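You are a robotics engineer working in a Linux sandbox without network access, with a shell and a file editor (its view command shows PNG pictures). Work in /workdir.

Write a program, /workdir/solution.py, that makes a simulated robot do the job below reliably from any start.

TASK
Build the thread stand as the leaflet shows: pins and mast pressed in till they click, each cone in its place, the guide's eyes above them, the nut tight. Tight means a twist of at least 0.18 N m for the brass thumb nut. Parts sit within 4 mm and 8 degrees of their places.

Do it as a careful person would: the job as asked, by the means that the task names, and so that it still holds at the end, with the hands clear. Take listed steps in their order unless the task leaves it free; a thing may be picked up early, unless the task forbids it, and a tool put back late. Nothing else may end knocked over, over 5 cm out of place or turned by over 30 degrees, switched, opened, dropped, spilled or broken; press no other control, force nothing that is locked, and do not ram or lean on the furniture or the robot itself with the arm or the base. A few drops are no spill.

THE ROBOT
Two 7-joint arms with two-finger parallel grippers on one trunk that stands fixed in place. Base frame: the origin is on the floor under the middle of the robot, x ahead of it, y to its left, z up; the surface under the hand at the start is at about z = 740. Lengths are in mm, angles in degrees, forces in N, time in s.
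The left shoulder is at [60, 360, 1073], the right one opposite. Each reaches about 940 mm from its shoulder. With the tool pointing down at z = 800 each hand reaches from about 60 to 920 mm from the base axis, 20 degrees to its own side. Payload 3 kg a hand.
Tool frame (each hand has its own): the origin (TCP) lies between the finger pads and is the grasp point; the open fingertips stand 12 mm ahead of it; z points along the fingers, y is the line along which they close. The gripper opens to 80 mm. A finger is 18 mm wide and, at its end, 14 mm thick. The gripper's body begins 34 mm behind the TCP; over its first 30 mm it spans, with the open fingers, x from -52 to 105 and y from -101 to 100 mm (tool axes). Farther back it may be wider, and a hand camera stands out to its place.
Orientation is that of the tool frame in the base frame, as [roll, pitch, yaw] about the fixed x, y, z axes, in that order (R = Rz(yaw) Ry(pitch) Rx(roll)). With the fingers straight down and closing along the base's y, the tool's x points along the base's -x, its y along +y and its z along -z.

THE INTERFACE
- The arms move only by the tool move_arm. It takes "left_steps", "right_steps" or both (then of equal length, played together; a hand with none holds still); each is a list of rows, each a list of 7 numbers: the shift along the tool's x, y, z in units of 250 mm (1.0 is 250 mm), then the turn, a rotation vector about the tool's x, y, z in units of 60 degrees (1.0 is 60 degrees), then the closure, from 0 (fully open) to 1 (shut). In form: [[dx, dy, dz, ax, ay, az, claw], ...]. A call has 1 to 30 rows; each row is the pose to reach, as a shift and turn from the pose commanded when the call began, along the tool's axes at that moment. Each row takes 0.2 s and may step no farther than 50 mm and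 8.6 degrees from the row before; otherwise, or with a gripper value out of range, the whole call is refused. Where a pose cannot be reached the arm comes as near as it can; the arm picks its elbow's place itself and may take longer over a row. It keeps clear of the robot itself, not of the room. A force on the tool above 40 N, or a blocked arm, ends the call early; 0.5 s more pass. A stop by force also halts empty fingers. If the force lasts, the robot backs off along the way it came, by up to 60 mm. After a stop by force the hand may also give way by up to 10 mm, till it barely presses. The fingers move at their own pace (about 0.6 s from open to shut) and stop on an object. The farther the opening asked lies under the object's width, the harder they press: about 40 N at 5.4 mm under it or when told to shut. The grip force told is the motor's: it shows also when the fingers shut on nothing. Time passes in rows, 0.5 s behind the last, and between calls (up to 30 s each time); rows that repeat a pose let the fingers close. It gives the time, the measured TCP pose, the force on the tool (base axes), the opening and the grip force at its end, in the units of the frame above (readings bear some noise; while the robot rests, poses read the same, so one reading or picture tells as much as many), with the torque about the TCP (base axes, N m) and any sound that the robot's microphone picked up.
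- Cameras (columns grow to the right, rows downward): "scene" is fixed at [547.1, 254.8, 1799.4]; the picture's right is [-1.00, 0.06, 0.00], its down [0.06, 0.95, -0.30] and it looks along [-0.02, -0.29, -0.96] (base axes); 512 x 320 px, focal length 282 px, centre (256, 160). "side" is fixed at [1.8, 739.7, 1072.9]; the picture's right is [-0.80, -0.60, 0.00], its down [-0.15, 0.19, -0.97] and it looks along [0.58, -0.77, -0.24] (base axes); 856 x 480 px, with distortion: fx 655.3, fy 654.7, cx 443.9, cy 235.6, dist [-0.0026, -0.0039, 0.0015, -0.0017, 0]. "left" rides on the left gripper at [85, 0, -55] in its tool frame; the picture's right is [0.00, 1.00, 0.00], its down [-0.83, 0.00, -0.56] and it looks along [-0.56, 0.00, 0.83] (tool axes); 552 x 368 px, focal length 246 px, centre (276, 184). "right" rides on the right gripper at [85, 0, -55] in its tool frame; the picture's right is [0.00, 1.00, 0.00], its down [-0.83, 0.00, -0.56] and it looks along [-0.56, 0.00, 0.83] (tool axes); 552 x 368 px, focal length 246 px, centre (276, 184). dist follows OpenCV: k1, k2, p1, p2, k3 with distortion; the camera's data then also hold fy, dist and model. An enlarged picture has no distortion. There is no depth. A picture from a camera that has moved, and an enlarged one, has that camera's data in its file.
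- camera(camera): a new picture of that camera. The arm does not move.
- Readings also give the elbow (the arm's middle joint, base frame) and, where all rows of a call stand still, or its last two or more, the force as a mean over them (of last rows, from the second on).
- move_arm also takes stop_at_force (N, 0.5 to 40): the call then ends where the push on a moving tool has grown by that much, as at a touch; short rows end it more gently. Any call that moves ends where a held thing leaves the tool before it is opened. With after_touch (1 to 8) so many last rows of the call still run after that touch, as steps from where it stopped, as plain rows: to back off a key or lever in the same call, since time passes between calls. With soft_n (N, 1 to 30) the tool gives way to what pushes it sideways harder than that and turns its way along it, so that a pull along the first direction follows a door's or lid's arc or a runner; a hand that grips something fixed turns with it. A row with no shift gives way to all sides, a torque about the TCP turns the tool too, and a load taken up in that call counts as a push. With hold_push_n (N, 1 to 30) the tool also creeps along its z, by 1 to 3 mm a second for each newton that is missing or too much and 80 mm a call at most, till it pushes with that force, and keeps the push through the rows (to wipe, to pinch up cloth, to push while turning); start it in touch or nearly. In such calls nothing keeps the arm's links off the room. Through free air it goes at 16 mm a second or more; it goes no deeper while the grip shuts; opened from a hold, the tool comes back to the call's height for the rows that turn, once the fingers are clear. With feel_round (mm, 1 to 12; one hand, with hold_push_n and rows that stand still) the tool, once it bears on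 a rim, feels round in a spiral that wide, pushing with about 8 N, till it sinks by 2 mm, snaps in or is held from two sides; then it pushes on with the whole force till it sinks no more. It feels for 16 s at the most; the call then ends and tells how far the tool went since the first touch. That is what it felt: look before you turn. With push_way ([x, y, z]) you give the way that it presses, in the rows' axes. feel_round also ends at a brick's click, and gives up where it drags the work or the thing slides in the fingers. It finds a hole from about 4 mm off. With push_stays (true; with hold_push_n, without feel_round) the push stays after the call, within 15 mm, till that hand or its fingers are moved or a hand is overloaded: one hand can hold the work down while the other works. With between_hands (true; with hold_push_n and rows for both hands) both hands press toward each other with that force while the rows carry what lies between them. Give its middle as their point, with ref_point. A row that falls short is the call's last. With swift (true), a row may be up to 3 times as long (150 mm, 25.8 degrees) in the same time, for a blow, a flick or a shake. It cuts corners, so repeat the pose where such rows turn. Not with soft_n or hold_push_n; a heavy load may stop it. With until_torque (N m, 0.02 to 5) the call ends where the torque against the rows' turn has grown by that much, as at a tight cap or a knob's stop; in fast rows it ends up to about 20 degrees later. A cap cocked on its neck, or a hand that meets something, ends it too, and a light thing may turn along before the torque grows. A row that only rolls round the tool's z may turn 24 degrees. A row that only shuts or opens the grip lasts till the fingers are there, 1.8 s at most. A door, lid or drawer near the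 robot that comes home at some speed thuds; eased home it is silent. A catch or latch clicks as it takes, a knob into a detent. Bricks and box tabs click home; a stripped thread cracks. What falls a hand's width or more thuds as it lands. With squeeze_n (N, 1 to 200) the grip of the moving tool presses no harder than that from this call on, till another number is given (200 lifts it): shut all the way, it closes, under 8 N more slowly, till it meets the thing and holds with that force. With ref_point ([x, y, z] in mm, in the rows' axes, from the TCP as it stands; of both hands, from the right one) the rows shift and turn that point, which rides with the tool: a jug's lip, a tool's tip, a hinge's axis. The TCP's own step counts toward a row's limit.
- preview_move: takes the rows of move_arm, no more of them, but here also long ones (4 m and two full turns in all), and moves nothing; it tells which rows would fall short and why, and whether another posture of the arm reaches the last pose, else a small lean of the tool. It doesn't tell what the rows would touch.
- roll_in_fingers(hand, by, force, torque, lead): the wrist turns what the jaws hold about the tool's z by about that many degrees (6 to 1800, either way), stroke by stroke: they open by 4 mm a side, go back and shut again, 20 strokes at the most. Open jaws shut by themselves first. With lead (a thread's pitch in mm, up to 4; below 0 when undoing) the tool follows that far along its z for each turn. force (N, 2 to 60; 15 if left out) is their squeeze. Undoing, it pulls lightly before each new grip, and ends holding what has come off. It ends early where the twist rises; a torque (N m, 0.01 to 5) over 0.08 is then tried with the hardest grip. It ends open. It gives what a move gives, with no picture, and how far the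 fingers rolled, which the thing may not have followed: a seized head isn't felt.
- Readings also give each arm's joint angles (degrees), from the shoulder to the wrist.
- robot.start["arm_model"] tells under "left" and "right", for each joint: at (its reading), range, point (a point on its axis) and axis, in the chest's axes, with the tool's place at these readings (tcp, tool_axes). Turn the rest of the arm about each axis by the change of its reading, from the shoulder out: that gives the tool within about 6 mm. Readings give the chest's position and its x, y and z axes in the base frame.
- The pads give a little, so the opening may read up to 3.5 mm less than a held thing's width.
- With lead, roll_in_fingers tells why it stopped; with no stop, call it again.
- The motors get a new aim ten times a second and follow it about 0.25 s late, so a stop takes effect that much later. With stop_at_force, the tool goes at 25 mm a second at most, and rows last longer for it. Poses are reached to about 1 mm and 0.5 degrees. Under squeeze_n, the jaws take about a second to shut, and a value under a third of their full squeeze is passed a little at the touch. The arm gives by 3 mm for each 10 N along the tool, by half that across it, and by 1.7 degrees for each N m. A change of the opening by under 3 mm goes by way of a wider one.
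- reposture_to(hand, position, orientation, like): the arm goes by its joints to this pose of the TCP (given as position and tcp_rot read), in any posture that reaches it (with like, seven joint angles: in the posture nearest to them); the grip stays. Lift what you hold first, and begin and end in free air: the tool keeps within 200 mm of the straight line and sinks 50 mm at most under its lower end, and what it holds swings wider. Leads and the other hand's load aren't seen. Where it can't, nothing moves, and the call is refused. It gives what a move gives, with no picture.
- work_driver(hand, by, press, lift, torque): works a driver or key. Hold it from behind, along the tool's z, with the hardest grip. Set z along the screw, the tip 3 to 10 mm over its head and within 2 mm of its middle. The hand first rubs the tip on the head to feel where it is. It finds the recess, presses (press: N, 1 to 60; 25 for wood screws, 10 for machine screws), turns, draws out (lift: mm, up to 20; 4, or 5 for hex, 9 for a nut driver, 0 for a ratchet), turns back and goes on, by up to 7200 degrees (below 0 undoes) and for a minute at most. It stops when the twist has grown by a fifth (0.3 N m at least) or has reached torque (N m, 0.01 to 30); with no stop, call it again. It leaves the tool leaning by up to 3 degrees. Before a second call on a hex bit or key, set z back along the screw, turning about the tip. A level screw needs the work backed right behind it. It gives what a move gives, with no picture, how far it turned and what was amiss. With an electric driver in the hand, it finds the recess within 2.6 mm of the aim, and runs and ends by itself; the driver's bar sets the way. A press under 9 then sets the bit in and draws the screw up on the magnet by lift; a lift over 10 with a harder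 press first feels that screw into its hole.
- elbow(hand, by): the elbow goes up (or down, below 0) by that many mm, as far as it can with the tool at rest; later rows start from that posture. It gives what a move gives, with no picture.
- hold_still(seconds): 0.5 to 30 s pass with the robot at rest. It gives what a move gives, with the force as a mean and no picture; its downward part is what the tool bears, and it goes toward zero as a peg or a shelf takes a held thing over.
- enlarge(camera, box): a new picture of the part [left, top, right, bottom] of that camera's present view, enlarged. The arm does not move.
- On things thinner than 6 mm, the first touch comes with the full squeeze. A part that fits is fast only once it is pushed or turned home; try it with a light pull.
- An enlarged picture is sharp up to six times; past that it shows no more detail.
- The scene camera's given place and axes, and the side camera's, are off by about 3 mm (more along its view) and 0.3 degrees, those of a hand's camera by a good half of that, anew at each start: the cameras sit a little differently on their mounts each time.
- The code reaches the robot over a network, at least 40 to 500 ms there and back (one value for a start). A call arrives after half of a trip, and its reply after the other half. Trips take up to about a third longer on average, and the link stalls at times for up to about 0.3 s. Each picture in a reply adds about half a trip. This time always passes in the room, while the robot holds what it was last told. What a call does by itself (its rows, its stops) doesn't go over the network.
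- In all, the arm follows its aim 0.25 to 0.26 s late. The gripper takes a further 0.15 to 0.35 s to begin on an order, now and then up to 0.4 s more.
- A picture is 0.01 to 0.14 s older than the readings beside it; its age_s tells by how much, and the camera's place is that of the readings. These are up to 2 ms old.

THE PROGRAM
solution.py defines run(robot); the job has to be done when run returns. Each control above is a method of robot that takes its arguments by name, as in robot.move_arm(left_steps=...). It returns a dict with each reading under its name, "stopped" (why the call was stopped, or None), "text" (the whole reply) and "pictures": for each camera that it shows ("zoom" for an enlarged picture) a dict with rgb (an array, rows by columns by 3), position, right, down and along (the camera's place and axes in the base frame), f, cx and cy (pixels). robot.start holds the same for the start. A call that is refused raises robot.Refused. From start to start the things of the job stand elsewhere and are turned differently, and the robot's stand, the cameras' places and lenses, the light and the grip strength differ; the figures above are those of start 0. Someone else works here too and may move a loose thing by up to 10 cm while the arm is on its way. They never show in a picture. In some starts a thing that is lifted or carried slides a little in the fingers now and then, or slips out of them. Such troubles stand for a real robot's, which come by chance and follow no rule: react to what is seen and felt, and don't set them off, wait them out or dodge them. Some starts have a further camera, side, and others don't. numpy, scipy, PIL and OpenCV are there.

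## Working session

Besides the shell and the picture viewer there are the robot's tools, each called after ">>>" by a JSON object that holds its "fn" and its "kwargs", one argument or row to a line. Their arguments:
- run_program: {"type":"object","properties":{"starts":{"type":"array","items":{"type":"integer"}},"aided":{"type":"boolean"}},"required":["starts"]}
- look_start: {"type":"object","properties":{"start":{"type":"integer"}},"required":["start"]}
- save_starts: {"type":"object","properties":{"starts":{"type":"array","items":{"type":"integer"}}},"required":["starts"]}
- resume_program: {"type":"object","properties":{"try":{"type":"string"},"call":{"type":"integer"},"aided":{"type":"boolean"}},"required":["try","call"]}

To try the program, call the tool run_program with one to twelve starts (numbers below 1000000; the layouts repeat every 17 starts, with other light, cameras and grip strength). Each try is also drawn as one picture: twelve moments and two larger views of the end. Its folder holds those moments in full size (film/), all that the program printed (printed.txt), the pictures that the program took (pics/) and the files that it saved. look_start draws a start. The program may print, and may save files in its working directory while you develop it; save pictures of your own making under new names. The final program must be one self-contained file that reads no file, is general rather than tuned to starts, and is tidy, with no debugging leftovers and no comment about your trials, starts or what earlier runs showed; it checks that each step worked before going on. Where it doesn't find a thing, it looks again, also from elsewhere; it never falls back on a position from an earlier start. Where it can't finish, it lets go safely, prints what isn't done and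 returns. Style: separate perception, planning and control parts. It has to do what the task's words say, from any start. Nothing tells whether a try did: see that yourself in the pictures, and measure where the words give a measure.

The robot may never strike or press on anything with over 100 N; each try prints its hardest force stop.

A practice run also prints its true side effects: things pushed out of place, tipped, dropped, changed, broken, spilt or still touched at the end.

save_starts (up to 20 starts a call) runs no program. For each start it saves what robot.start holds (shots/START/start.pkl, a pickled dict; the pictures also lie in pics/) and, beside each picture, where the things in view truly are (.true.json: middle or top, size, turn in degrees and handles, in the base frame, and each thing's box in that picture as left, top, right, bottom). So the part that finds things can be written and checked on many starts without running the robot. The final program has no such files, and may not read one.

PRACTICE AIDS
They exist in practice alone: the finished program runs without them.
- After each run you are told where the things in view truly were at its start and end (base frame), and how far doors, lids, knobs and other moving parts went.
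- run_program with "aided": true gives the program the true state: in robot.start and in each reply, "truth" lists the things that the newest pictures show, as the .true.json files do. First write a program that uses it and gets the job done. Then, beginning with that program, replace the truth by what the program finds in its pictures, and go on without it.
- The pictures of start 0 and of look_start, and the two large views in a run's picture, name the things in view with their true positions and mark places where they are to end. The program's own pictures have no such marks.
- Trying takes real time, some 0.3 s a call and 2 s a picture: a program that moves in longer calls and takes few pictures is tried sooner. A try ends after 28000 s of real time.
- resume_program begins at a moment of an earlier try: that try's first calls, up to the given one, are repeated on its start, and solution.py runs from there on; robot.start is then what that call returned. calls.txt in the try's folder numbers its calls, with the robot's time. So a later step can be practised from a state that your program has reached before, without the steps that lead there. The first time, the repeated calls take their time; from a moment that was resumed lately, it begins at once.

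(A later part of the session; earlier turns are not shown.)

```bash
cd /workdir; cat src/20_edges.py src/30_mat.py
```

```text
# ======================================================================================
# Perception: pictures, and the fit of a model's edges to them
# ======================================================================================


@dataclass
class Calibration:
    """What a camera's pictures need to be corrected by."""
    mount: np.ndarray = field(default_factory=lambda: np.eye(4))    # on the camera's side
    frame: np.ndarray = field(default_factory=lambda: np.eye(4))    # on the base's side
    level: float = 100.0                                            # how bright the mat's green is


class View:
    """A picture with its camera. blockers are (pose, shape) pairs that may hide things."""

    def __init__(self, picture, calibration=Calibration(), blockers=()):
        axes = np.c_[picture["right"], picture["down"], picture["along"]]
        u, _, v = np.linalg.svd(axes)
        self.told = pose(u @ v, picture["position"])
        self.camera, self.level = calibration.frame @ self.told @ calibration.mount, calibration.level
        self.f, self.centre = float(picture["f"]), np.array([picture["cx"], picture["cy"]], float)
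        self.rgb = np.asarray(picture["rgb"], np.uint8)
        self.blockers = list(blockers)
        self._nearness = {}

    @cached_property
    def tints(self):
        """Masks of the pixels of each colour."""
        r, g, b = np.moveaxis(cv2.GaussianBlur(self.rgb.astype(np.float32), (0, 0), 1.0) + 2, -1, 0)
        r, b = r / g, b / g
        green = (r < 0.82) & (b < 0.97) & (b > 0.55)
        grey = (r > 0.84) & (r < 1.12) & (b > 0.78) & (b < 1.15)
        return {"green": green, "red": (r > 1.9) & (b < 0.55 * r), "blue": (b > 1.3) & (r < 0.9),
                "yellow": (b < 0.52) & (r > 0.9) & (r < 1.7), "wood": (r > 1.1) & (r < 1.6) & (b > 0.45) & (b < 0.82),
                "dark": grey & (g < 1.25 * self.level), "pale": grey & (g > 0.7 * self.level), "any": np.ones_like(green),
                "bright": ((r > 1.4) | (b < 0.55)) & (g > 15)}

    @cached_property
    def tone(self):
        """The picture as edges are looked for in it: evened in contrast, and without the mat's grid."""
        tone = np.sqrt(self.rgb.astype(np.float32) + 12)
        mat = cv2.erode(cv2.morphologyEx(self.tints["green"].astype(np.float32), cv2.MORPH_CLOSE, np.ones((3, 3))), np.ones((3, 3)))
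        plain = cv2.GaussianBlur(tone * mat[..., None], (0, 0), 4) / (cv2.GaussianBlur(mat, (0, 0), 4)[..., None] + 1e-6)
        inside = np.clip(cv2.distanceTransform(mat.astype(np.uint8), cv2.DIST_L2, 3) / 3, 0, 1)[..., None]
        return cv2.GaussianBlur(tone + inside * (plain - tone), (0, 0), 0.7)

    def nearness(self, grain):
        """For each pixel and each of eight directions, how strong an edge runs that way close by."""
        if grain not in self._nearness:
            disc = cv2.getStructuringElement(cv2.MORPH_ELLIPSE, (4 * grain - 1,) * 2)
            self._nearness[grain] = np.stack([cv2.GaussianBlur(cv2.dilate(layer, disc), (0, 0), 0.8 * grain) for layer in self._edge_layers()], -1)
        return self._nearness[grain]

    def _edge_layers(self):
        gx, gy = (cv2.Sobel(self.tone, cv2.CV_32F, *d) / 8 for d in ((1, 0), (0, 1)))
        xx, yy, xy = (cv2.GaussianBlur((a * b).sum(-1), (0, 0), 0.8) for a, b in ((gx, gx), (gy, gy), (gx, gy)))
        strength, across = np.maximum(np.sqrt(np.hypot(xx - yy, 2 * xy)) - 0.04, 0), np.arctan2(2 * xy, xx - yy)
        strength /= strength + 0.12
        return [strength * np.exp(4 * (-np.cos(across - k * np.pi / 4) - 1)) for k in range(8)]

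    @property
    def eye(self):
        return self.camera[:3, 3]

    def local(self, points):
        return (np.asarray(points, float) - self.eye) @ self.camera[:3, :3]

    def project(self, points):
        q = self.local(points)
        return self.centre + self.f * q[..., :2] / np.maximum(q[..., 2:], 1e-3)

    def scale(self, point):
        """Pixels per mm at that point."""
        return self.f / max(self.local(point)[2], 1.0)

    def ray(self, pixels):
        q = (np.asarray(pixels, float) - self.centre) / self.f
        return unit(np.concatenate([q, np.ones_like(q[..., :1])], -1) @ self.camera[:3, :3].T)

    def at_height(self, pixels, z):
        d = self.ray(pixels)
        return self.eye + d * ((z - self.eye[2]) / np.minimum(d[..., 2:], -1e-3))

    def shows(self, points, border=2):
        """Whether the points lie in the picture, with no blocker before them."""
        u = self.project(points)
        seen = ((u > border) & (u < np.array(self.rgb.shape[1::-1]) - border)).all(-1)
        return seen & unhidden(points, self.eye, self.blockers)

    def read(self, image, points):
        """The image's values at the pixels that show the points."""
        u = np.clip(self.project(points), 0, np.array(image.shape[1::-1]) - 1).astype(int)
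        return image[u[..., 1], u[..., 0]]

    def pixels(self, places, points):
        """Rows and columns of the points, shifted to each of the places, and whether they lie in the picture."""
        a, b = self.local(places).astype(np.float32), (points @ self.camera[:3, :3]).astype(np.float32)
        scale = np.float32(self.f) / np.maximum(a[:, 2:] + b[:, 2], 1)
        u, v = (((a[:, k:k + 1] + b[:, k]) * scale + np.float32(self.centre[k])).astype(np.int32) for k in (0, 1))
        inside = (u > 0) & (u < self.rgb.shape[1]) & (v > 0) & (v < self.rgb.shape[0])
        return v * inside, u * inside, inside

    def has(self, tint, points):
        return self.read(self.tints[tint], points)


def unhidden(points, eye, blockers):
    seen = np.ones(np.shape(points)[:-1], bool)
    for T, shape in blockers:
        middle, lines = apply(T, shape.middle) - eye, points - eye
        share = np.clip(lines @ middle / (lines * lines).sum(-1), 0, 1)
        close = seen & (np.linalg.norm(share[..., None] * lines - middle, axis=-1) < shape.radius)
        if close.any():
            back = inverse(T)
            seen[close] = ~shape.hides(apply(back, points[close]), apply(back, eye), skin=-0.3)
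    return seen


def sample(image, pixels):
    """The image's values at these places; pixel i covers i to i + 1."""
    u = (np.asarray(pixels) - 0.5).astype(np.float32)
    flat = u.reshape(-1, 2)
    count = len(flat)
    flat = np.vstack([flat, np.zeros((-count % 1024, 2), np.float32)]).reshape(-1, 1024, 2)
    values = cv2.remap(image, flat[..., 0], flat[..., 1], cv2.INTER_LINEAR, borderMode=cv2.BORDER_REPLICATE)
    return values.reshape(-1, *image.shape[2:])[:count].reshape(u.shape[:-1] + image.shape[2:])


class EdgeSearch:
    """The edges that a view shows across the model's edges, up to reach pixels away."""

    def __init__(self, shape, T, view, reach, pivot):
        points, ways = shape.edges(apply(inverse(T), view.eye))
        points, ways = apply(T, points), ways @ T[:3, :3].T
        self.expected = len(points)
        seen = view.shows(points)
        points, ways = points[seen], ways[seen]
        self.points, self.count = points, len(points)
        if not self.count:
            return
        u = view.project(points)
        along = unit(view.project(points + 0.1 * ways) - u)
        across = np.c_[-along[:, 1], along[:, 0]]
        self.offsets = np.arange(-np.ceil(reach) - 2, np.ceil(reach) + 2.1, 1.0)
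        line = u[:, None] + self.offsets[:, None] * across[:, None]
        strips = [sample(view.tone, line + s * along[:, None]) for s in (-1.5, 0, 1.5)]
        steep = np.linalg.norm(np.gradient(sum(strips) / 3, axis=1), axis=-1)
        slant = np.linalg.norm(strips[2] - strips[0], axis=-1) / 3
        left, middle, right = steep[:, :-2], steep[:, 1:-1], steep[:, 2:]
        strength = np.maximum(middle - 1.2 * slant[:, 1:-1] - 0.04, 0) * ((middle > left) & (middle >= right))
        self.strength = strength / (strength + 0.15)
        self.places = self.offsets[1:-1] + np.clip((left - right) / (2 * np.minimum(left - 2 * middle + right, -1e-9)), -0.5, 0.5)
        q = view.local(points)
        inward = -(across * q[:, :2]).sum(1) / q[:, 2]
        g = (np.c_[across, inward] * (view.f / q[:, 2:])) @ view.camera[:3, :3].T
        self.jacobian = np.c_[g, np.cross(points - pivot, g)]

    def pull(self, step, blur):
        """Normal equations that draw the model, moved by step, to the edges near it."""
        miss = self.places - (self.jacobian @ step)[:, None]
        share = self.strength * np.exp(-0.5 * (miss / blur) ** 2)
        share /= share.sum(1, keepdims=True) + 0.15
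        weighted = self.jacobian.T * min(1.0, 25 / self.count) / blur ** 2
        return (weighted * share.sum(1)) @ self.jacobian, weighted @ (share * miss).sum(1)

    def support(self, blur):
        return (self.strength * np.exp(-0.5 * (self.places / blur) ** 2)).max(1)


@dataclass
class Fit:
    T: np.ndarray
    score: float            # share of the model's visible edges that the pictures bear out
    seen: float             # share of its edges that lie in the pictures, unhidden
    firmness: np.ndarray    # information matrix of a shift and a turn about the shape's middle
    rating: float = 0.0


def prior(shift_sigma, turn_sigma, axes=np.eye(3), lever=(0, 0, 0)):
    """An information matrix from standard deviations along and about these axes.

    The shift is that of the point which lies by lever off the shape's middle.
    """
    weights = 1 / np.r_[np.broadcast_to(shift_sigma, 3), np.radians(np.broadcast_to(turn_sigma, 3))] ** 2
    change = np.kron(np.eye(2), axes[:3, :3].T) @ at_lever(lever)
    return change.T @ np.diag(weights) @ change


def at_lever(lever):
    """The matrix that tells a shift and turn for a point that lies by lever off the pivot."""
    return np.block([[np.eye(3), np.cross(lever, np.eye(3))], [np.zeros((3, 3)), np.eye(3)]])


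def difference(T, T0, shape):
    """The step, about the shape's middle, that leads from T0 to T."""
    return np.r_[apply(T, shape.middle) - apply(T0, shape.middle), np.radians(turn_vector(T[:3, :3] @ T0[:3, :3].T))]


def fit_edges(shape, T0, views, reach, belief, finest=0.3):
    """The pose near T0 at which the shape's edges lie on those of the views.

    reach is how far off T0 may be; belief is the information matrix that holds it to T0.
    """
    scales = [v.scale(apply(T0, shape.middle)) for v in views]
    finest = max(finest, 0.8 / max(scales))
    rounds = int(np.ceil(np.log(max(reach / 2 / finest, 1)) / np.log(1.7)))
    T, firmness = T0, np.zeros((6, 6))
    for blur in [*np.geomspace(max(reach / 2, finest), finest, rounds + 1), finest]:
        pivot, blurs = apply(T, shape.middle), np.maximum(blur * np.array(scales), 0.8)
        searches = [(EdgeSearch(shape, T, v, 2.5 * b + 1, pivot), b) for v, b in zip(views, blurs)]
        if not any(s.count for s, _ in searches):
            return Fit(T0, 0.0, 0.0, firmness)
        step, off = np.zeros(6), difference(T, T0, shape)
        for _ in range(5):
            pulls = [s.pull(step, b) for s, b in searches if s.count]
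            firmness = sum(h for h, _ in pulls)
            step = step + np.linalg.solve(firmness + belief, sum(g for _, g in pulls) - belief @ (off + step))
        T = nudged(T, step, pivot)
    return Fit(T, *edge_score(shape, T, views), firmness)


def edge_score(shape, T, views):
    blurs = [max(1.2, 0.5 * v.scale(apply(T, shape.middle))) for v in views]
    searches = [EdgeSearch(shape, T, v, 2.5 * blur, T[:3, 3]) for v, blur in zip(views, blurs)]
    count = sum(s.count for s in searches)
    support = sum(s.support(blur).sum() for s, blur in zip(searches, blurs) if s.count)
    return support / (count + 5), count / max(sum(s.expected for s in searches), 1)


# ======================================================================================
# Perception: the mat, whose grid also tells how the hand cameras sit on their mounts
# ======================================================================================

TABLE_HEIGHT = 740.0


def find_mat(views):
    """The pose of the mat's top that covers most of what is green in the views, or None."""
    step = 5.0
    grid = np.stack(np.meshgrid(np.arange(0, 1200, step), np.arange(-900, 900, step), TABLE_HEIGHT + MAT_THICKNESS, indexing="ij"), -1)[:, :, 0]
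    green = np.any([v.shows(grid) & v.has("green", grid) for v in views], 0)
    cover = cv2.blur(green.astype(np.float32), tuple((MAT_SIZE[::-1] / step).astype(int)))
    if cover.max() < 0.25:
        return None
    return shift(*grid[cover > cover.max() - 0.002].mean(0))


def grid_marks(view, mat):
    """Where the view shows the lines of the mat's grid: pixels, and the mat's axis across each."""
    i, j = (a.ravel() for a in np.meshgrid(np.arange(-17, 17), np.arange(-34, 34)))
    points = np.vstack([np.c_[i, j + 0.5, 0 * i], np.c_[i + 0.5, j, 0 * i]]) * MAT_GRID
    across, along = np.repeat([X, Y], len(i), 0), np.repeat([Y, X], len(i), 0)
    seen = view.shows(apply(mat, points), 15)
    points, across, along = points[seen], across[seen], along[seen]
    if len(points) < 50:
        return np.zeros((0, 2)), np.zeros((0, 3))
    offsets = np.arange(-7, 7.01, 0.25)
    patch = points[:, None, None] + offsets[:, None, None] * across[:, None, None] + np.arange(-2, 2.1)[:, None] * along[:, None, None]
    patch = apply(mat, patch)
    profile = sample(view.rgb.astype(np.float32).sum(-1), view.project(patch)).mean(-1)
    ridge = -ndimage.gaussian_filter1d(profile / profile.mean(1, keepdims=True), 2.0, axis=1, order=2, mode="nearest")
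    top = np.where(np.abs(offsets) <= 5, ridge, -1).argmax(1)
    a, b, c = (ridge[np.arange(len(top)), top + k] for k in (-1, 0, 1))
    off = offsets[top] + 0.25 * np.clip((a - c) / (2 * np.minimum(a - 2 * b + c, -1e-9)), -0.5, 0.5)
    good = view.has("green", patch).all((1, 2)) & (b > 0.002) & (b >= np.maximum(a, c))
    return view.project(apply(mat, points + off[:, None] * across))[good], across[good]


def calibrate(pictures, mat):
    """A hand camera's calibration, from pictures of the grid in order of growing turn."""
    mount, marks = np.eye(4), []
    stiffness = np.diag(np.r_[np.diag(prior(2.0, 0.25)), np.diag(prior([20, 20, 3], [0.2, 0.2, 3]))])
    for picture in pictures:
        view = View(picture, Calibration(mount))
        marks.append((view, *grid_marks(view, mat)))
        for spread in (None, 1.5, 0.7, 0.3, 0.3):
            rows, misses, weights = zip(*(_grid_misses(*mark, mount, mat, spread) for mark in marks))
            J, miss, weight = np.vstack(rows), np.concatenate(misses), np.concatenate(weights)
            off = np.r_[mount[:3, 3], np.radians(turn_vector(mount)), np.zeros(6)]
            step = -np.linalg.solve((J.T * weight) @ J + stiffness, J.T @ (weight * miss) + stiffness @ off)
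            mount, mat = mount @ nudged(np.eye(4), step[:6], np.zeros(3)), nudged(mat, step[6:], mat[:3, 3])
    greens = np.concatenate([view.rgb[view.tints["green"], 1] for view, _, _ in marks])
    return Calibration(mount, shift(0, 0, TABLE_HEIGHT + MAT_THICKNESS - mat[2, 3]), float(np.median(greens)))


def _grid_misses(view, pixels, across, mount, mat, spread):
    """How far the marks lie off the grid, how that changes with the mount and the mat, and their weights.

    With no spread, all marks of the view are taken to lie about equally far off.
    """
    view.camera = view.told @ mount
    normal, ways, rays = mat[:3, 2], across @ mat[:3, :3].T, view.ray(pixels)
    points = view.eye + rays * ((mat[:3, 3] - view.eye) @ normal / (rays @ normal))[:, None]
    miss = wrap(((points - mat[:3, 3]) * ways).sum(1), MAT_GRID)
    common = np.angle(np.exp(2j * np.pi * miss / MAT_GRID) @ across) * MAT_GRID / (2 * np.pi) @ across.T
    if spread is None:
        miss = common + wrap(miss - common, MAT_GRID)
    weight = 0.3 / (1 + (miss / spread if spread else miss - common) ** 2) ** 2
    w = ways - normal * ((ways * rays).sum(1) / (rays @ normal))[:, None]
    R = view.camera[:3, :3]
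    return np.c_[w @ R, np.cross(points - view.eye, w) @ R, -w, -np.cross(points - mat[:3, 3], w)], miss, weight
```

```bash
cd /workdir; cat src/35_search.py src/40_scene.py src/45_closeups.py
```

```text
# ======================================================================================
# Perception: the search for a part anywhere on the table
# ======================================================================================


class Floor:
    """The table's top, with the mat on it."""

    def __init__(self, mat):
        self.mat = mat
        self.layers = [(inverse(mat), MAT_SIZE / 2, mat[2, 3])]

    def height(self, points, margin=0.0):
        height = np.full(np.shape(points)[:-1], TABLE_HEIGHT)
        for back, half, top in self.layers:
            height[(np.abs(apply(back, points)[..., :2]) < half + margin).all(-1)] = top
        return height

    def resting(self, shape, T):
        """The pose, raised or lowered so that the shape touches the floor."""
        points = apply(T, shape.points)
        return raised(T, (self.height(points, -1.0) - points[:, 2]).max())

    def places(self, step, near=None, radius=0.0):
        """Points all over the floor, or round a place."""
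        grid = apply(self.mat, np.stack(np.meshgrid(np.arange(-240, 400, step), np.arange(-620, 620, step), 0), -1).reshape(-1, 3))
        if near is not None:
            grid = grid[np.linalg.norm(grid[:, :2] - near[:2], axis=1) < radius]
        grid[:, 2] = self.height(grid)
        return grid


def attitudes(kind, tilt):
    """The ways in which a part may lie at that tilt, as poses with its lowest point at 0 and its core above the origin."""
    level = tilt % 180 == 0
    period = kind.symmetry if level else 360
    count = max(1, int(period * max(kind.shape.radius * (1 if level else np.sin(np.radians(tilt))), 15) / (400 * kind.grain)))
    poses = [turn(Z, yaw) @ turn(Y, tilt) for yaw in np.arange(count) * period / count]
    return [shift(*-apply(T, kind.shape.core[0])[:2], -apply(T, kind.shape.points)[:, 2].min()) @ T for T in poses]


def tint_share(kind, T, places, views):
    """For the part at T shifted to each place, the share of it that has its colour in the pictures."""
    hits, counts = np.zeros((2, len(places)))
    for view in views:
        rows, columns, inside = view.pixels(places, apply(T, kind.shape.core))
        hits += (view.tints[kind.tint][rows, columns] & inside).sum(1)
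        counts += inside.sum(1)
    return hits / (counts + 3)


def edge_share(kind, T, places, views):
    """For the part at T shifted to each of these close places, the share of its edges that lie near edges of the pictures."""
    shape, middle, shares = kind.shape, places.mean(0), [np.zeros(len(places))] * 2
    for view in views:
        if not view.shows(middle + apply(T, shape.core), -50).any():
            continue
        points, ways = shape.edges(apply(inverse(T), view.eye - middle))
        every = max(1, len(points) // 60)
        points, ways = apply(T, points[::every]), ways[::every] @ T[:3, :3].T
        along = view.project(middle + points + 0.1 * ways) - view.project(middle + points)
        layers = np.round(np.arctan2(along[:, 1], along[:, 0]) * 8 / np.pi).astype(int) % 8
        rows, columns, inside = view.pixels(places, points)
        shares.append((view.nearness(kind.grain)[rows, columns, layers] * inside).sum(1) / np.maximum(inside.sum(1), 0.7 * len(points) + 1))
    return np.sort(shares, 0)[-2:].T @ [0.35, 0.65]


def guesses(kind, tilt, places, views, count):
    """The poses, far enough apart, at which the part at that tilt fits the pictures best."""
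    poses, found = attitudes(kind, tilt), []
    places = places[_promising(kind, apply(poses[0], kind.shape.core[:1]), places, views)]
    for T in poses:
        tinted = places[tint_share(kind, T, places, views) > 0.5]
        tiles = np.floor(tinted[:, :2] / (100 * kind.grain)) @ [1, 1000]
        for tile in np.unique(tiles):
            some = tinted[tiles == tile]
            shares = edge_share(kind, T, some, views)
            found += [(shares[i], shift(*some[i]) @ T) for i in np.argsort(-shares)[:12]]
    chosen = []
    for _, T in sorted(found, key=lambda f: -f[0])[:1500]:
        if len(chosen) < count and not any(alike(kind, T, other) for other in chosen):
            chosen.append(T)
    return chosen


def _promising(kind, core, places, views):
    """Whether the part's colour, and edges close by, show at each place in most pictures."""
    votes = np.zeros(len(places))
    for view in views:
        rows, columns, inside = view.pixels(places, core)
        size = int(2 * min(kind.shape.radius, 60)) | 1
        busy = cv2.blur(view.nearness(1).max(-1), (size, size)) > 0.1
        tinted = cv2.dilate(view.tints[kind.tint].astype(np.uint8), np.ones((11, 11))) > 0
        votes += (inside * np.where((busy & tinted)[rows, columns], 1.0, -0.9))[:, 0]
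    return votes > 0


def alike(kind, A, B):
    axis = 0 if kind.symmetry == 360 else 2
    return (norm(apply(A, kind.shape.middle) - apply(B, kind.shape.middle)) < 10 * kind.grain
            and angle_between(A[:3, axis], B[:3, axis]) < 1500 * kind.grain / (kind.shape.radius + 25))


def rating(kind, fit, views):
    """How sure it is that the pictures show the part at the fit's pose, from 0 to 1."""
    core = apply(fit.T, kind.shape.core)
    tints = np.concatenate([v.has(kind.tint, core)[v.shows(core)] for v in views])
    return fit.score * min(1.0, tints.sum() / (0.7 * len(tints) + 1)) * min(1.0, 0.6 + 0.3 * fit.seen * len(views))


def best_fit(kind, poses, views, reach, belief):
    """The best of the fits that begin at these poses."""
    fits = [fit_edges(kind.shape, T, views, reach, belief) for T in poses]
    for fit in fits:
        fit.rating = rating(kind, fit, views)
    return max(fits, key=lambda fit: fit.rating)


def search(kind, tilt, floor, places, views, count):
    """Fits of the part, resting on the floor at about that tilt, to the places that look most like it."""
    fits, reach = [], 5 * kind.grain
    for T in guesses(kind, tilt, places, views, count):
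        showing = [v for v in views if v.shows(apply(T, kind.shape.core), -10).any()]
        if not showing:
            continue
        if kind.symmetry or tilt % 180 == 0:
            fit = best_fit(kind, [T], showing, reach, prior([reach, reach, 0.3], [0.2, 0.2, 8]))
        else:
            fit = best_fit(kind, [T], showing, reach, prior(reach, 10))
            fit = best_fit(kind, [floor.resting(kind.shape, fit.T)], showing, 3, prior([5, 5, 1], 8))
            fit.rating -= 0.03
        fits.append(fit)
    return fits


# ======================================================================================
# Perception: what is known of the table
# ======================================================================================

SURE, LIKELY = 0.45, 0.3        # ratings of a fit


@dataclass(eq=False)
class Thing:
    kind: Kind
    T: np.ndarray
    rating: float = 1.0
    built_in: bool = False

    @property
    def shape(self):
        return self.kind.shape

    @property
    def middle(self):
        return apply(self.T, self.shape.middle)


class Scene:
    def __init__(self, mat):
        self.floor = Floor(mat)
        self.things = []
        self.clutter = np.zeros((0, 3))

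    @property
    def base(self):
        return self.all("base")[0]

    def loose(self, name):
        return [thing for thing in self.all(name) if not thing.built_in]

    def all(self, name):
        return [thing for thing in self.things if thing.kind.name == name]

    def blockers(self, but=()):
        return [(thing.T, thing.shape) for thing in self.things if thing not in but]

    def taken(self, points, depth=0.0):
        """Whether the points lie inside a known thing."""
        inside = np.zeros(len(points), bool)
        for thing in self.things:
            close = np.linalg.norm(points - thing.middle, axis=1) < thing.shape.radius - min(depth, 0)
            inside[close] |= thing.shape.distance(apply(inverse(thing.T), points[close])) < -depth
        return inside

    def has_room(self, kind, T):
        """Whether a part could be there, without lying in the floor or in a known thing."""
        sunk = self.floor.resting(kind.shape, T)[2, 3] - T[2, 3]
        return (sunk < 5 or kind.symmetry) and self.taken(apply(T, kind.shape.core), -1).mean() < 0.2

    def move_base(self, T):
        """Sets the base's pose, and with it that of all that is built in."""
        change = T @ inverse(self.base.T)
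        for thing in self.things:
            if thing.built_in:
                thing.T = change @ thing.T

    def candidates(self, kind, views, places=None, count=1, lift=0.0):
        """Fits of a part that may lie at one of the places and that no known thing explains, the best first."""
        places = (self.floor.places(4.0 * kind.grain) if places is None else places) + lift * Z
        places = places[~self.taken(places + 5 * Z)]
        fits = [fit for tilt in kind.tilts for fit in search(kind, tilt, self.floor, places, views, 5 + count)]
        fits = [fit for fit in fits if fit.rating > LIKELY and self.has_room(kind, fit.T)]
        return sorted(fits, key=lambda fit: -fit.rating)

    def find(self, kind, views, count=1, **options):
        """Adds up to count things of that kind and gives them."""
        found = []
        for fit in self.candidates(kind, views, count=count, **options):
            if len(found) < count and self.has_room(kind, fit.T):
                found.append(Thing(kind, fit.T, fit.rating))
                self.things.append(found[-1])
        return found

    def find_clutter(self, views):
        """Fills the room above the table that shows bright colours in every view and is no known thing."""
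        places = self.floor.places(8.0)
        points = np.vstack([places + height * Z for height in np.arange(4, 110, 8)])
        points = points[~self.taken(points, -8)]
        votes = np.zeros((2, len(points)))
        for view in views:
            index = np.flatnonzero(view.shows(points))
            bright = cv2.morphologyEx(view.tints["bright"].astype(np.uint8), cv2.MORPH_CLOSE, np.ones((21, 21))) > 0
            known = np.zeros(bright.shape, np.uint8)
            for thing in self.things:
                if thing.kind.name != "leaflet":
                    cv2.fillConvexPoly(known, cv2.convexHull(view.project(apply(thing.T, thing.shape.points)).clip(-2000, 2000).astype(np.int32)), 1)
            unknown = cv2.morphologyEx((bright & (cv2.dilate(known, np.ones((9, 9))) == 0)).astype(np.uint8), cv2.MORPH_OPEN, np.ones((25, 25)))
            votes[0, index] += view.read(unknown, points[index])
            votes[1, index] += ~view.read(bright | (known > 0), points[index])
        grid = ((votes[0] > 0) & (votes[1] == 0))
        standing = cKDTree(points[grid & (points[:, 2] < TABLE_HEIGHT + 25), :2])
        self.clutter = points[grid][standing.query(points[grid, :2])[0] < 1]


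# ======================================================================================
# Perception: close looks at things whose place is nearly known
# ======================================================================================


def refit_loose(thing, views, reach=5.0):
    """A resting thing's fit near its known pose."""
    flat = thing.kind.symmetry or abs(thing.T[2, 2]) > 0.9995
    return best_fit(thing.kind, [thing.T], views, reach, prior([reach, reach, 0.4 if flat else 1], [0.3, 0.3, 3] if flat else 3))


def refit_post(thing, views):
    """The fit of a pin or the mast that stands in its hole, where it may lean a little."""
    foot, length = thing.T[:3, 3], 2 * thing.shape.middle[2]
    lean = np.degrees(2.5 / length)
    belief = prior(0.4, [lean, lean, 1], lever=foot - thing.middle)
    fit = best_fit(thing.kind, [thing.T], views, 3, belief)
    others = [thing.T @ turn(way, 1.3 * lean) for way in (X, -X, Y, -Y)]
    other = best_fit(thing.kind, others, views, 2, belief)
    return other if other.rating > fit.rating + 0.02 else fit


def refit_held(kind, tool, held, views):
    """The fit of a part in the fingers, where it may have slid along them or turned between them."""
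    belief = prior([4, 0.4, 4], [1.5, 5, 1.5], tool, tool[:3, 3] - apply(tool @ held, kind.shape.middle))
    fit = best_fit(kind, [tool @ held], views, 4, belief)
    if fit.rating < SURE:
        swings = np.degrees([-6, 0, 6] / np.float64(max(kind.shape.radius, 20)))
        slid = [tool @ shift(x, 0, z) @ turn(Y, a) @ held for x in (-8, 0, 8) for z in (-8, 0, 8) for a in swings]
        other = best_fit(kind, slid, views, 5, belief)
        if other.rating > fit.rating + 0.06:
            return other
    return fit


def refit_on_post(kind, seat, depth, views):
    """The fit of a part that was let go on a post: at its seat, or caught higher up."""
    belief = prior([1.5, 1.5, 3], 4)
    fit = best_fit(kind, [seat], views, 3, belief)
    if fit.rating < SURE:
        other = best_fit(kind, [raised(seat, h) for h in np.arange(6, depth + 6, 6)], views, 4, belief)
        if other.rating > fit.rating + 0.1:
            return other
    return fit


def refit_mast(T, views):
    """The best fit of the lying mast either way round; its ends are too small to count in a search."""
    flipped = T @ shift(0, 0, 282) @ turn(Y, 180)
    poses = [A @ shift(0, 0, along) for A in (T, flipped) for along in range(-32, 33, 8)]
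    return best_fit(KINDS["mast"], poses, views, 5, prior([5, 5, 0.5], [0.3, 0.3, 2]))
```

```bash
cd /workdir; cat src/50_arm.py src/55_room.py src/60_grasps.py
```

```text
# ======================================================================================
# Planning: what the arms reach
# ======================================================================================

FULL_OPENING = 80.0
DOWN = np.diag([-1.0, 1.0, -1.0, 1.0])      # fingers down, camera toward the robot


class Arm:
    """The joints of one arm. All methods work on many postures at once."""

    def __init__(self, model, chest):
        self.rest = np.array(model["at"], float)
        self.low, self.high = np.array(model["range"], float).T
        self.points = apply(chest, model["point"])
        self.axes = unit(model["axis"]) @ chest[:3, :3].T
        self.tool = chest @ pose(np.array(model["tool_axes"]).T, model["tcp"])
        self.roll_sign = float(np.sign(self.axes[6] @ self.tool[:3, 2]))
        self.skews = [np.cross(np.eye(3), axis) for axis in self.axes]

    def forward(self, q):
        """Tool poses, joint axes and joint places."""
        R, t = np.tile(np.eye(3), (len(q), 1, 1)), np.zeros((len(q), 3))
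        axes, points = [], []
        for axis, point, K, angle in zip(self.axes, self.points, self.skews, np.radians(q - self.rest).T):
            axes.append(R @ axis)
            points.append(R @ point + t)
            R = R @ (np.eye(3) + np.sin(angle)[:, None, None] * K + (1 - np.cos(angle))[:, None, None] * (K @ K))
            t = points[-1] - R @ point
        T = np.tile(np.eye(4), (len(q), 1, 1))
        T[:, :3, :3], T[:, :3, 3] = R, t
        return T @ self.tool, np.stack(axes, 1), np.stack(points, 1)

    def _jacobian(self, q):
        T, axes, points = self.forward(q)
        return T, np.concatenate([np.cross(axes, T[:, None, :3, 3] - points) / 300, axes], 2).transpose(0, 2, 1)

    def approach(self, q, goals, rounds):
        """Postures nearer to the goals, with the spare freedom used to stay off the limits."""
        for _ in range(rounds):
            T, J = self._jacobian(q)
            miss = np.c_[(goals - T)[:, :3, 3] / 300, np.cross(T[:, :3, :3], goals[:, :3, :3], axis=1).sum(2) / 2]
            crowding = np.maximum(self.low + 25 - q, 0) - np.maximum(q - self.high + 25, 0)
            wish = np.radians(0.25 * crowding + (self.rest - q) * [0.03, 0.03, 0.1, 0, 0.03, 0, 0])[..., None]
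            gain = np.linalg.solve(J @ J.transpose(0, 2, 1) + 1e-3 * np.eye(6), miss[..., None] - J @ wish)
            step = np.degrees(wish + J.transpose(0, 2, 1) @ gain)[..., 0]
            q = np.clip(q + step / np.maximum(np.abs(step).max(1, keepdims=True) / 25, 1), self.low, self.high)
        return q

    def solve(self, goals):
        """The postures that are reached by moving from the rest to the goals, and the strain of each."""
        goals = np.asarray(goals)
        lean, roll = lean_and_roll(self.tool, goals)
        both = np.concatenate([goals, goals])
        lean, roll = np.vstack([lean, lean]), np.r_[roll, roll - 360 * np.where(roll > 0, 1, -1)]
        q = np.tile(self.rest, (len(both), 1))
        for share in np.linspace(0.1, 1, 10):
            q = self.approach(q, part_way(self.tool, both, lean, roll, share), 2)
        q = self.approach(q, both, 6)
        strain = self.strain(q, both).reshape(2, -1)
        best, index = strain.argmin(0), np.arange(len(goals))
        return q.reshape(2, -1, 7)[best, index], strain[best, index]

    def follow(self, posture, poses):
        """The postures on the way from this one through the poses."""
        postures = [posture[None]]
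        for T in poses:
            postures.append(self.approach(postures[-1], T[None], 3))
        return np.vstack(postures[1:])

    def strain(self, q, goals):
        """0 for an easy posture, 1 at the verge of what is sensible, more beyond."""
        T, J = self._jacobian(q)
        off = np.linalg.norm((T - goals)[:, :3, 3], axis=1) + 100 * np.abs((T - goals)[:, :3, :3]).max((1, 2))
        margin = np.minimum(q - self.low, self.high - q).min(1)
        agility = np.linalg.svd(J, compute_uv=False)[:, -1]
        return np.max([0 * off, (35 - margin) / 27, (0.35 - agility) / 0.2, np.where(off > 6, 2 + off / 100, 0)], 0)

    def balls(self, q):
        """Middles and radii of balls that cover the wrist and the forearm."""
        points = self.forward(q)[2]
        elbow, wrist = points[:, 3], points[:, 5]
        shares = np.linspace(0, 1, 6)[:, None]
        return wrist[:, None] + shares * (elbow - wrist)[:, None], np.array([90, 90, 80, 75, 80, 85])


def lean_and_roll(start, goals):
    """For each goal, the turn (base axes) that brings the tool's z there, and the roll round it that is left."""
    axis = np.cross(start[:3, 2], goals[:, :3, 2])
    lean = unit(axis) * np.degrees(np.arctan2(np.linalg.norm(axis, axis=1), goals[:, :3, 2] @ start[:3, 2]))[:, None]
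    x = Rotation.from_rotvec(lean, degrees=True).apply(start[:3, 0])
    return lean, np.degrees(np.arctan2(-(x * goals[:, :3, 1]).sum(1), (x * goals[:, :3, 0]).sum(1)))


def part_way(start, goals, lean, roll, share):
    """The poses that share of the way from start to the goals, leaning and rolling as given."""
    share = np.reshape(share, (-1, 1))
    leaned = Rotation.from_rotvec(lean * share, degrees=True).as_matrix()
    rolled = Rotation.from_rotvec(roll[:, None] * share * Z, degrees=True).as_matrix()
    T = np.tile(np.eye(4), (len(leaned), 1, 1))
    T[:, :3, :3] = leaned @ start[:3, :3] @ rolled
    T[:, :3, 3] = start[:3, 3] + share * (goals[:, :3, 3] - start[:3, 3])
    return T


def line(start, goal, pace, roll_near=0.0):
    """Poses on the straight way to the goal, at most pace mm and 7.5 degrees apart.

    The tool rolls that way round which comes nearest to roll_near.
    """
    lean, roll = lean_and_roll(start, goal[None])
    roll = roll_near + wrap(roll - roll_near)
    count = int(np.ceil(max(norm((goal - start)[:3, 3]) / pace, (norm(lean) + abs(roll[0])) / 7.5, 1)))
    return list(part_way(start, goal[None], lean, roll, np.arange(1, count + 1) / count))


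# ======================================================================================
# Planning: keeping clear of things
# ======================================================================================

FAR = 40.0                      # clearances are not told apart beyond this
ZONE = np.array([560.0, 630.0])     # how far behind and beside the mat's middle the room is free


class Room:
    """What a hand has to keep clear of: points of things, the floor and the walls."""

    def __init__(self, floor, clouds):
        self.floor = floor
        self.points = np.vstack([np.full((1, 3), 1e5), *clouds]).astype(np.float32)
        self.tree = cKDTree(self.points)

    @classmethod
    def of(cls, scene, but=(), more=()):
        clouds = [apply(thing.T, thing.shape.points) for thing in scene.things if thing not in but]
        return cls(scene.floor, [scene.clutter, *clouds, *more])

    def to_things(self, shape, poses):
        """The least distance from the shape to any thing, for each pose."""
        low, high = shape.points.min(0) - FAR, shape.points.max(0) + FAR
        distances = np.full(len(poses), FAR)
        for i, T in enumerate(poses):
            near = self.points[((self.points - apply(T, shape.middle).astype(np.float32)) ** 2).sum(1) < (shape.radius + FAR) ** 2]
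            near = (near - T[:3, 3]) @ T[:3, :3]
            near = near[((near > low) & (near < high)).all(1)]
            if len(near):
                distances[i] = min(shape.distance(near).min(), FAR)
        return distances

    def to_floor(self, shape, poses):
        """The least height of the shape above the floor, or its distance to a wall, for each pose."""
        poses = np.asarray(poses)
        points = shape.corners @ poses[:, :3, :3].transpose(0, 2, 1) + poses[:, None, :3, 3]
        return np.minimum(points[..., 2] - self.floor.height(points, 2.0), self._to_walls(points)).min(1)

    def _to_walls(self, points):
        x, y, _ = np.moveaxis(points - self.floor.mat[:3, 3], -1, 0)
        return np.minimum(ZONE[0] - x, ZONE[1] + y)

    def to_arm(self, arm, postures):
        """The least distance from the forearm to anything, for each posture."""
        middles, radii = arm.balls(postures)
        distances = np.minimum(self.tree.query(middles, distance_upper_bound=150)[0], self._to_walls(middles) + 20)
        return (np.minimum(distances, middles[..., 2] - TABLE_HEIGHT) - radii).min(1)

    def to_hand(self, poses, opening):
        return np.minimum(self.to_things(PALM, poses) - 2, self.to_things(fingers(round(opening)), poses))


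def arm_cloud(arm, posture, tool, opening):
    """Points on a hand and its forearm."""
    middles, radii = arm.balls(posture[None])
    ball = unit(Box((-1, 1), (-1, 1), (-1, 1)).surface(0.35))
    return np.vstack([apply(tool, PALM.points), apply(tool, fingers(round(opening)).points), *(m + r * ball for m, r in zip(middles[0], radii))])


@dataclass
class Load:
    thing: Thing
    held: np.ndarray        # its pose in the tool frame
    width: float


def route(arm, posture, start, goal, room, opening, load=None, margin=22.0):
    """Poses that lead up from the start, across at the lowest free height, and down to the goal.

    Gives them with their least clearance, which is the margin or more if any route has that.
    """
    final = arm.solve([goal])[0][0]
    roll = arm.roll_sign * (final[6] - posture[6])

    def clearances(poses):
        shapes = [(PALM, poses), (fingers(round(opening)), poses)] + ([(load.thing.shape, [T @ load.held for T in poses])] if load else [])
        return np.min([np.minimum(room.to_things(*s), room.to_floor(*s)) for s in shapes], 0)

    def crossings(height):
        a, b = at_height(start, height), at_height(goal, height)
        yield line(a, b, 45, roll)
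        for x in (-110, -10):
            via = line(a, b, 45, roll)
            bow = np.sin(np.linspace(0, np.pi, len(via) + 1)[1:]) * (room.floor.mat[0, 3] + x - (a[0, 3] + b[0, 3]) / 2)
            yield [shift(offset) @ T for offset, T in zip(bow, via)]

    ends = np.minimum(clearances([start, goal]) - 3, margin)
    best = (-np.inf, [])
    lowest = max(start[2, 3], goal[2, 3])
    for height in np.arange(lowest, max(lowest + 50, 1260), 35):
        up, down = line(start, at_height(start, height), 40), line(at_height(goal, height), goal, 40)
        shortfall = min((clearances(up) - ends[0]).min(), (clearances(down) - ends[1]).min(), 0)
        for across in crossings(height):
            clear = min(clearances(across).min(), margin + shortfall)
            if clear > best[0]:
                poses = filled([start] + up + across + down)
                postures = arm.follow(posture, poses)
                if arm.strain(postures, np.array(poses)).max() < 2:
                    clear = min(clear, room.to_arm(arm, postures).min() + 10)
                    best = max(best, (clear, poses), key=lambda b: b[0])
            if best[0] >= margin:
                return best
    return best


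def filled(poses):
    """The poses after the first, with more between those that lie over a row apart and without repeats."""
    return [T for A, B in zip(poses, poses[1:]) if sum(gap(A, B)) > 0.01 for T in line(A, B, 46)] or poses[-1:]


def looking_at(target, azimuth, slant, distance, above_axis=0.0):
    """The tool pose whose camera looks at the target along that azimuth and slant from the vertical."""
    T = turn(Z, azimuth) @ DOWN @ turn(Y, 34.2 - slant + above_axis)
    way = apply(turn(Z, azimuth), [np.sin(np.radians(slant)), 0, -np.cos(np.radians(slant))])
    T[:3, 3] = target - distance * way - T[:3, :3] @ CAMERA[:3, 3]
    return T


def sight(eye, target, subjects, blockers, reach=30.0):
    """The least share, over the subjects, of their edges round the target that can be seen from the eye."""
    shares = []
    for thing in subjects:
        points = apply(thing.T, thing.shape.edges(apply(inverse(thing.T), eye))[0])
        distances = np.linalg.norm(points - target, axis=1)
        points = points[distances < distances.min(initial=1e3) + reach]
        others = [b for b in blockers if b[1] is not thing.shape or b[0] is not thing.T]
        shares.append(unhidden(points, eye, others).sum() / (len(points) + 1))
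    return 0.7 * min(shares) + 0.3 * np.mean(shares)


def viewpoints(arm, now, target, subjects, blockers, room, eyes, slants=(50, 65, 80)):
    """Tool poses from which a free hand sees the subjects at the target, the best first.

    It is better to look from another side than the eyes that have looked already.
    """
    poses = [now] + [looking_at(target, azimuth, slant, distance, 18 if slant > 40 else 5)
                     for azimuth in range(0, 360, 20) for slant in slants for distance in (280, 370)]
    postures, strains = arm.solve(poses)
    rated = []
    for T, posture, strain in zip(poses, postures, strains):
        camera = T @ CAMERA
        x, y, depth = apply(inverse(camera), target)
        if strain > 0.9 or not (abs(x) < 0.7 * depth and -0.55 * depth < y < 0.15 * depth and depth < 400):
            continue
        clear = min(room.to_hand([T], FULL_OPENING)[0], room.to_floor(PALM, [T])[0], room.to_arm(arm, posture[None])[0] + 10)
        if clear > 25:
            eye = camera[:3, 3]
            apart = min([np.sin(np.radians(angle_between(eye - target, other - target))) for other in eyes], default=1)
            effort = 0.3 * strain + (FAR - clear) / 100 + depth / 1500 + (0.12 + gap(T, now)[0] / 4000) * (T is not now)
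            rated.append((effort - 1.5 * sight(eye, target, subjects, blockers) - 0.9 * apart, T))
    return [T for _, T in sorted(rated, key=lambda r: r[0])]


# ======================================================================================
# Planning: how to take a part from where it lies to where it belongs
# ======================================================================================

SPARE = 14.0        # how much wider than a part the fingers open
HOVER = 55.0        # how far above a grasp the hand stops to look


@dataclass(eq=False)
class Grasp:
    T: np.ndarray       # the tool's pose in the part's frame
    cost: float
    width: float = 0.0
    pitch: float = 0.0


@dataclass(eq=False)
class Seat:
    """Where a part is to end, relative to the base."""
    T: np.ndarray
    depth: float = 0.0          # how far the part goes down from its first touch
    slide: float = 0.0          # how far it may slide down by itself
    host: Thing = None          # what it goes into or onto


@dataclass(eq=False)
class Plan:
    hand: object
    grasp: Grasp
    part: np.ndarray            # the part's pose, turned round its axis to suit the grasp
    way_out: np.ndarray         # a shift that frees the part before it is lifted
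    goal: np.ndarray            # its pose at the end, turned likewise
    slide: float
    cost: float


def _axial(height, pitch, back=0.0, cost=0.0, aside=0.0):
    return Grasp(shift(aside, 0, height) @ DOWN @ turn(Y, pitch) @ shift(0, 0, -back), cost + back / 30, pitch=pitch)


def _tip_drop(pitch):
    """How far the lowest corner of a finger lies under the TCP."""
    return FINGERTIP * np.cos(np.radians(pitch)) + 9 * abs(np.sin(np.radians(pitch)))


@lru_cache(maxsize=None)
def grasps(kind):
    """The grasps that suit a kind of part, the best first."""
    both = lambda *pitches: [sign * p for p in pitches for sign in (1, -1)]
    if kind.shape is PIN:
        options = [_axial(82, 0)] + [_axial(80, p, 9.6 + (90 - abs(p)) / 6, 0.5) for p in both(90, 80)]
    elif kind.shape is DISC:
        options = [_axial(_tip_drop(p) + low, p, 0, c + low / 5, 3 * (p > 30)) for low in (1, 2.5) for p, c in ((40, 0), (46, 0.1), (0, 0), (20, 0.1))]
    elif kind.shape is INSERT:
        options = [_axial(h, p, b, abs(p) / 200 + abs(h - 25) / 50) for h in (20, 25, 30) for p in [0] + both(20, 35, 50, 65, 80, 95) for b in (0, 4)]
    elif kind.shape is CONE:
        options = [_axial(h, p, b, abs(p) / 200) for h in (50, 58, 66, 74, 82) for p in [0] + both(20, 35, 50, 65, 80, 96) for b in (0, 5)]
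    elif kind.shape is MAST:
        options = [_axial(h, p, b, abs(abs(p) - 90) / 200 + abs(h - 170) / 200) for h in (140, 170, 205) for p in both(50, 70, 90) + [110] for b in (3.5, 7.5)]
    elif kind.shape is GUIDE:
        options = [_axial(_tip_drop(p) + 1, p, 0, abs(p) / 60) for p in [0] + both(20, 35)]
        options = [Grasp(shift(0, -40) @ turn(Z, yaw) @ g.T, g.cost + extra) for g in options for yaw, extra in ((-90, 0), (90, 0.15))]
    else:
        options = [_axial(15.5, 0), _axial(17.5, 0, cost=0.2)] + [_axial(9.5, p, b, 0.2) for p in both(25, 45, 65, 90) for b in (4, 7)]
    for grasp in options:
        x, y, z = apply(inverse(grasp.T), kind.shape.surface(2.0)).T
        grasp.width = 2 * np.abs(y[(np.abs(x) < 9) & (z > -5) & (z < FINGERTIP)]).max(initial=0)
    clear = lambda g: PALM.distance(apply(inverse(g.T), kind.shape.points)).min() > 4
    return sorted((g for g in options if g.width and clear(g)), key=lambda g: g.cost)


def spins(kind):
    return [turn(Z, angle) for angle in np.arange(0, 360, kind.symmetry or 15)]


def upright_spin(thing):
    """The thing's pose; a round one is turned so that its x lies in the upright plane through its axis."""
    T = thing.T
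    if thing.kind.symmetry or abs(T[2, 2]) > 0.999:
        return T
    y = unit(np.cross(Z, T[:3, 2]))
    return pose(np.c_[np.cross(y, T[:3, 2]), y, T[:3, 2]], T[:3, 3])


def ways_out(thing, room):
    """Shifts after which the thing can be lifted straight up, the shortest first."""
    def clearance(way):
        return room.to_things(thing.shape, [shift(*way) @ raised(thing.T, h) for h in (0, 6, 12, 20, 30, 45, 60)]).min()

    wanted = min(room.to_things(thing.shape, [thing.T])[0] - 1.5, 2)
    if clearance(np.zeros(3)) >= wanted:
        return [np.zeros(3)]
    ways = [apply(turn(Z, angle), [length, 0, 2]) for length in (20, 35, 55) for angle in range(0, 360, 45)]
    passable = lambda way: room.to_things(thing.shape, [shift(*way * s) @ thing.T for s in (0.3, 0.6)]).min() >= min(wanted, 0)
    return [way for way in ways if clearance(way) >= 3 and passable(way)][:4] or [np.zeros(3)]


def crowding(clearance):
    return np.where(clearance < 2, np.inf, 1.2 * np.exp((2 - clearance) / 6))


def reach_costs(hand, poses, room):
    postures, strains = hand.arm.solve(poses)
    lean = np.degrees(np.arccos(np.clip(-np.asarray(poses)[:, 2, 2], -1, 1)))
    costs = strains + lean / 250 + np.abs(postures[:, 6] - hand.arm.rest[6]) / 700 + crowding(room.to_arm(hand.arm, postures) / 2)
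    return np.where(strains > 1, np.inf, costs)


def _cheapest(hand, poses, room, extra_cost, limit):
    """Cost, index and details of the best of the tool poses; extra_cost gives the rest of a pose's cost and the details."""
    best = (limit, None, None)
    if len(poses):
        costs = reach_costs(hand, poses, room)
        for i in np.argsort(costs):
            if costs[i] >= best[0]:
                break
            extra, details = extra_cost(i)
            if costs[i] + extra < best[0]:
                best = (costs[i] + extra, i, details)
    return best


def _off_floor(room, poses, opening):
    return (room.to_floor(fingers(round(opening)), poses) > 0.5) & (room.to_floor(PALM, poses) > 5)


def plan_transfer(hands, scene, thing, goals, seat=None, suits=lambda grasp: True):
    """The cheapest way to take the thing to one of the goals, or None."""
    host = seat.host if seat and seat.host.kind.name != "base" else None
    pick_room, place_room = Room.of(scene, but=[thing]), Room.of(scene, but=[thing, host])
    itself = Room(scene.floor, [apply(thing.T, thing.shape.points)])
    its_host = Room(scene.floor, [apply(host.T, host.shape.surface(2.0))] if host else [])
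    exits = ways_out(thing, pick_room)
    parts = np.array([upright_spin(thing) @ spin for spin in spins(thing.kind)])
    ends = np.array([goal @ spin for goal in goals for spin in spins(thing.kind)])
    levels = np.array([0, 6, 12, 18, 24, 34, 46, 60, 80, 105])
    levels = levels[levels <= (seat.depth if seat else 0) + 46]
    best = None
    for grasp in filter(suits, grasps(thing.kind)):
        opening = min(grasp.width + SPARE, FULL_OPENING)
        lever = apply(grasp.T, [0, 0, 3]) - thing.shape.middle
        cost = grasp.cost + norm((thing.T[:3, :3] @ lever)[:2]) / 60 * (thing.shape is CONE)
        picks = parts[_off_floor(pick_room, parts @ grasp.T, opening)]

        def pick_cost(i):
            path = [raised(picks[i] @ grasp.T, h) for h in (0, 10, 22, 36, HOVER)]
            if itself.to_hand(path, opening).min() < 1.5:
                return np.inf, None
            clear = pick_room.to_hand(path, opening).min()
            outs = [pick_room.to_hand([shift(*way) @ T for T in path], grasp.width).min() if way.any() else FAR for way in exits]
            return crowding(min(clear, max(outs))), exits[int(np.argmax(outs))]

        def place_cost(i):
            path = [raised(ends[i] @ grasp.T, h) for h in levels]
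            clear = np.where(_off_floor(place_room, path, opening) & (its_host.to_things(PALM, path) > 3), place_room.to_hand(path, opening), 0)
            costs = crowding(np.minimum.accumulate(clear[::-1])[::-1]) + np.where(levels <= (seat.slide if seat else 0), levels / 40, np.inf)
            return costs.min(), levels[costs.argmin()]

        for hand in hands:
            limit = (best.cost if best else 8.0) - cost
            first, pick, way_out = _cheapest(hand, picks @ grasp.T, pick_room, pick_cost, limit)
            if pick is not None:
                second, place, slide = _cheapest(hand, ends @ grasp.T, place_room, place_cost, limit - first)
                if place is not None:
                    best = Plan(hand, grasp, picks[pick], way_out, ends[place], slide, cost + first + second)
    return best


def free_spots(scene, thing, count=3):
    """Upright poses on the mat, with much room round them and not far from the thing."""
    places = scene.floor.places(25.0)
    places = places[scene.floor.height(places, -45) == scene.floor.mat[2, 3]]
    points = Room.of(scene, but=[thing]).points
    room = np.minimum(cKDTree(points[:, :2]).query(places[:, :2])[0], 100)
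    merit = room - np.linalg.norm(places - thing.middle, axis=1) / 12
    spots = []
    for i in np.argsort(-merit):
        if room[i] > thing.shape.points[:, 0].max() + 15 and len(spots) < count and all(norm(places[i] - s[:3, 3]) > 70 for s in spots):
            spots.append(shift(*places[i]))
    return spots
```

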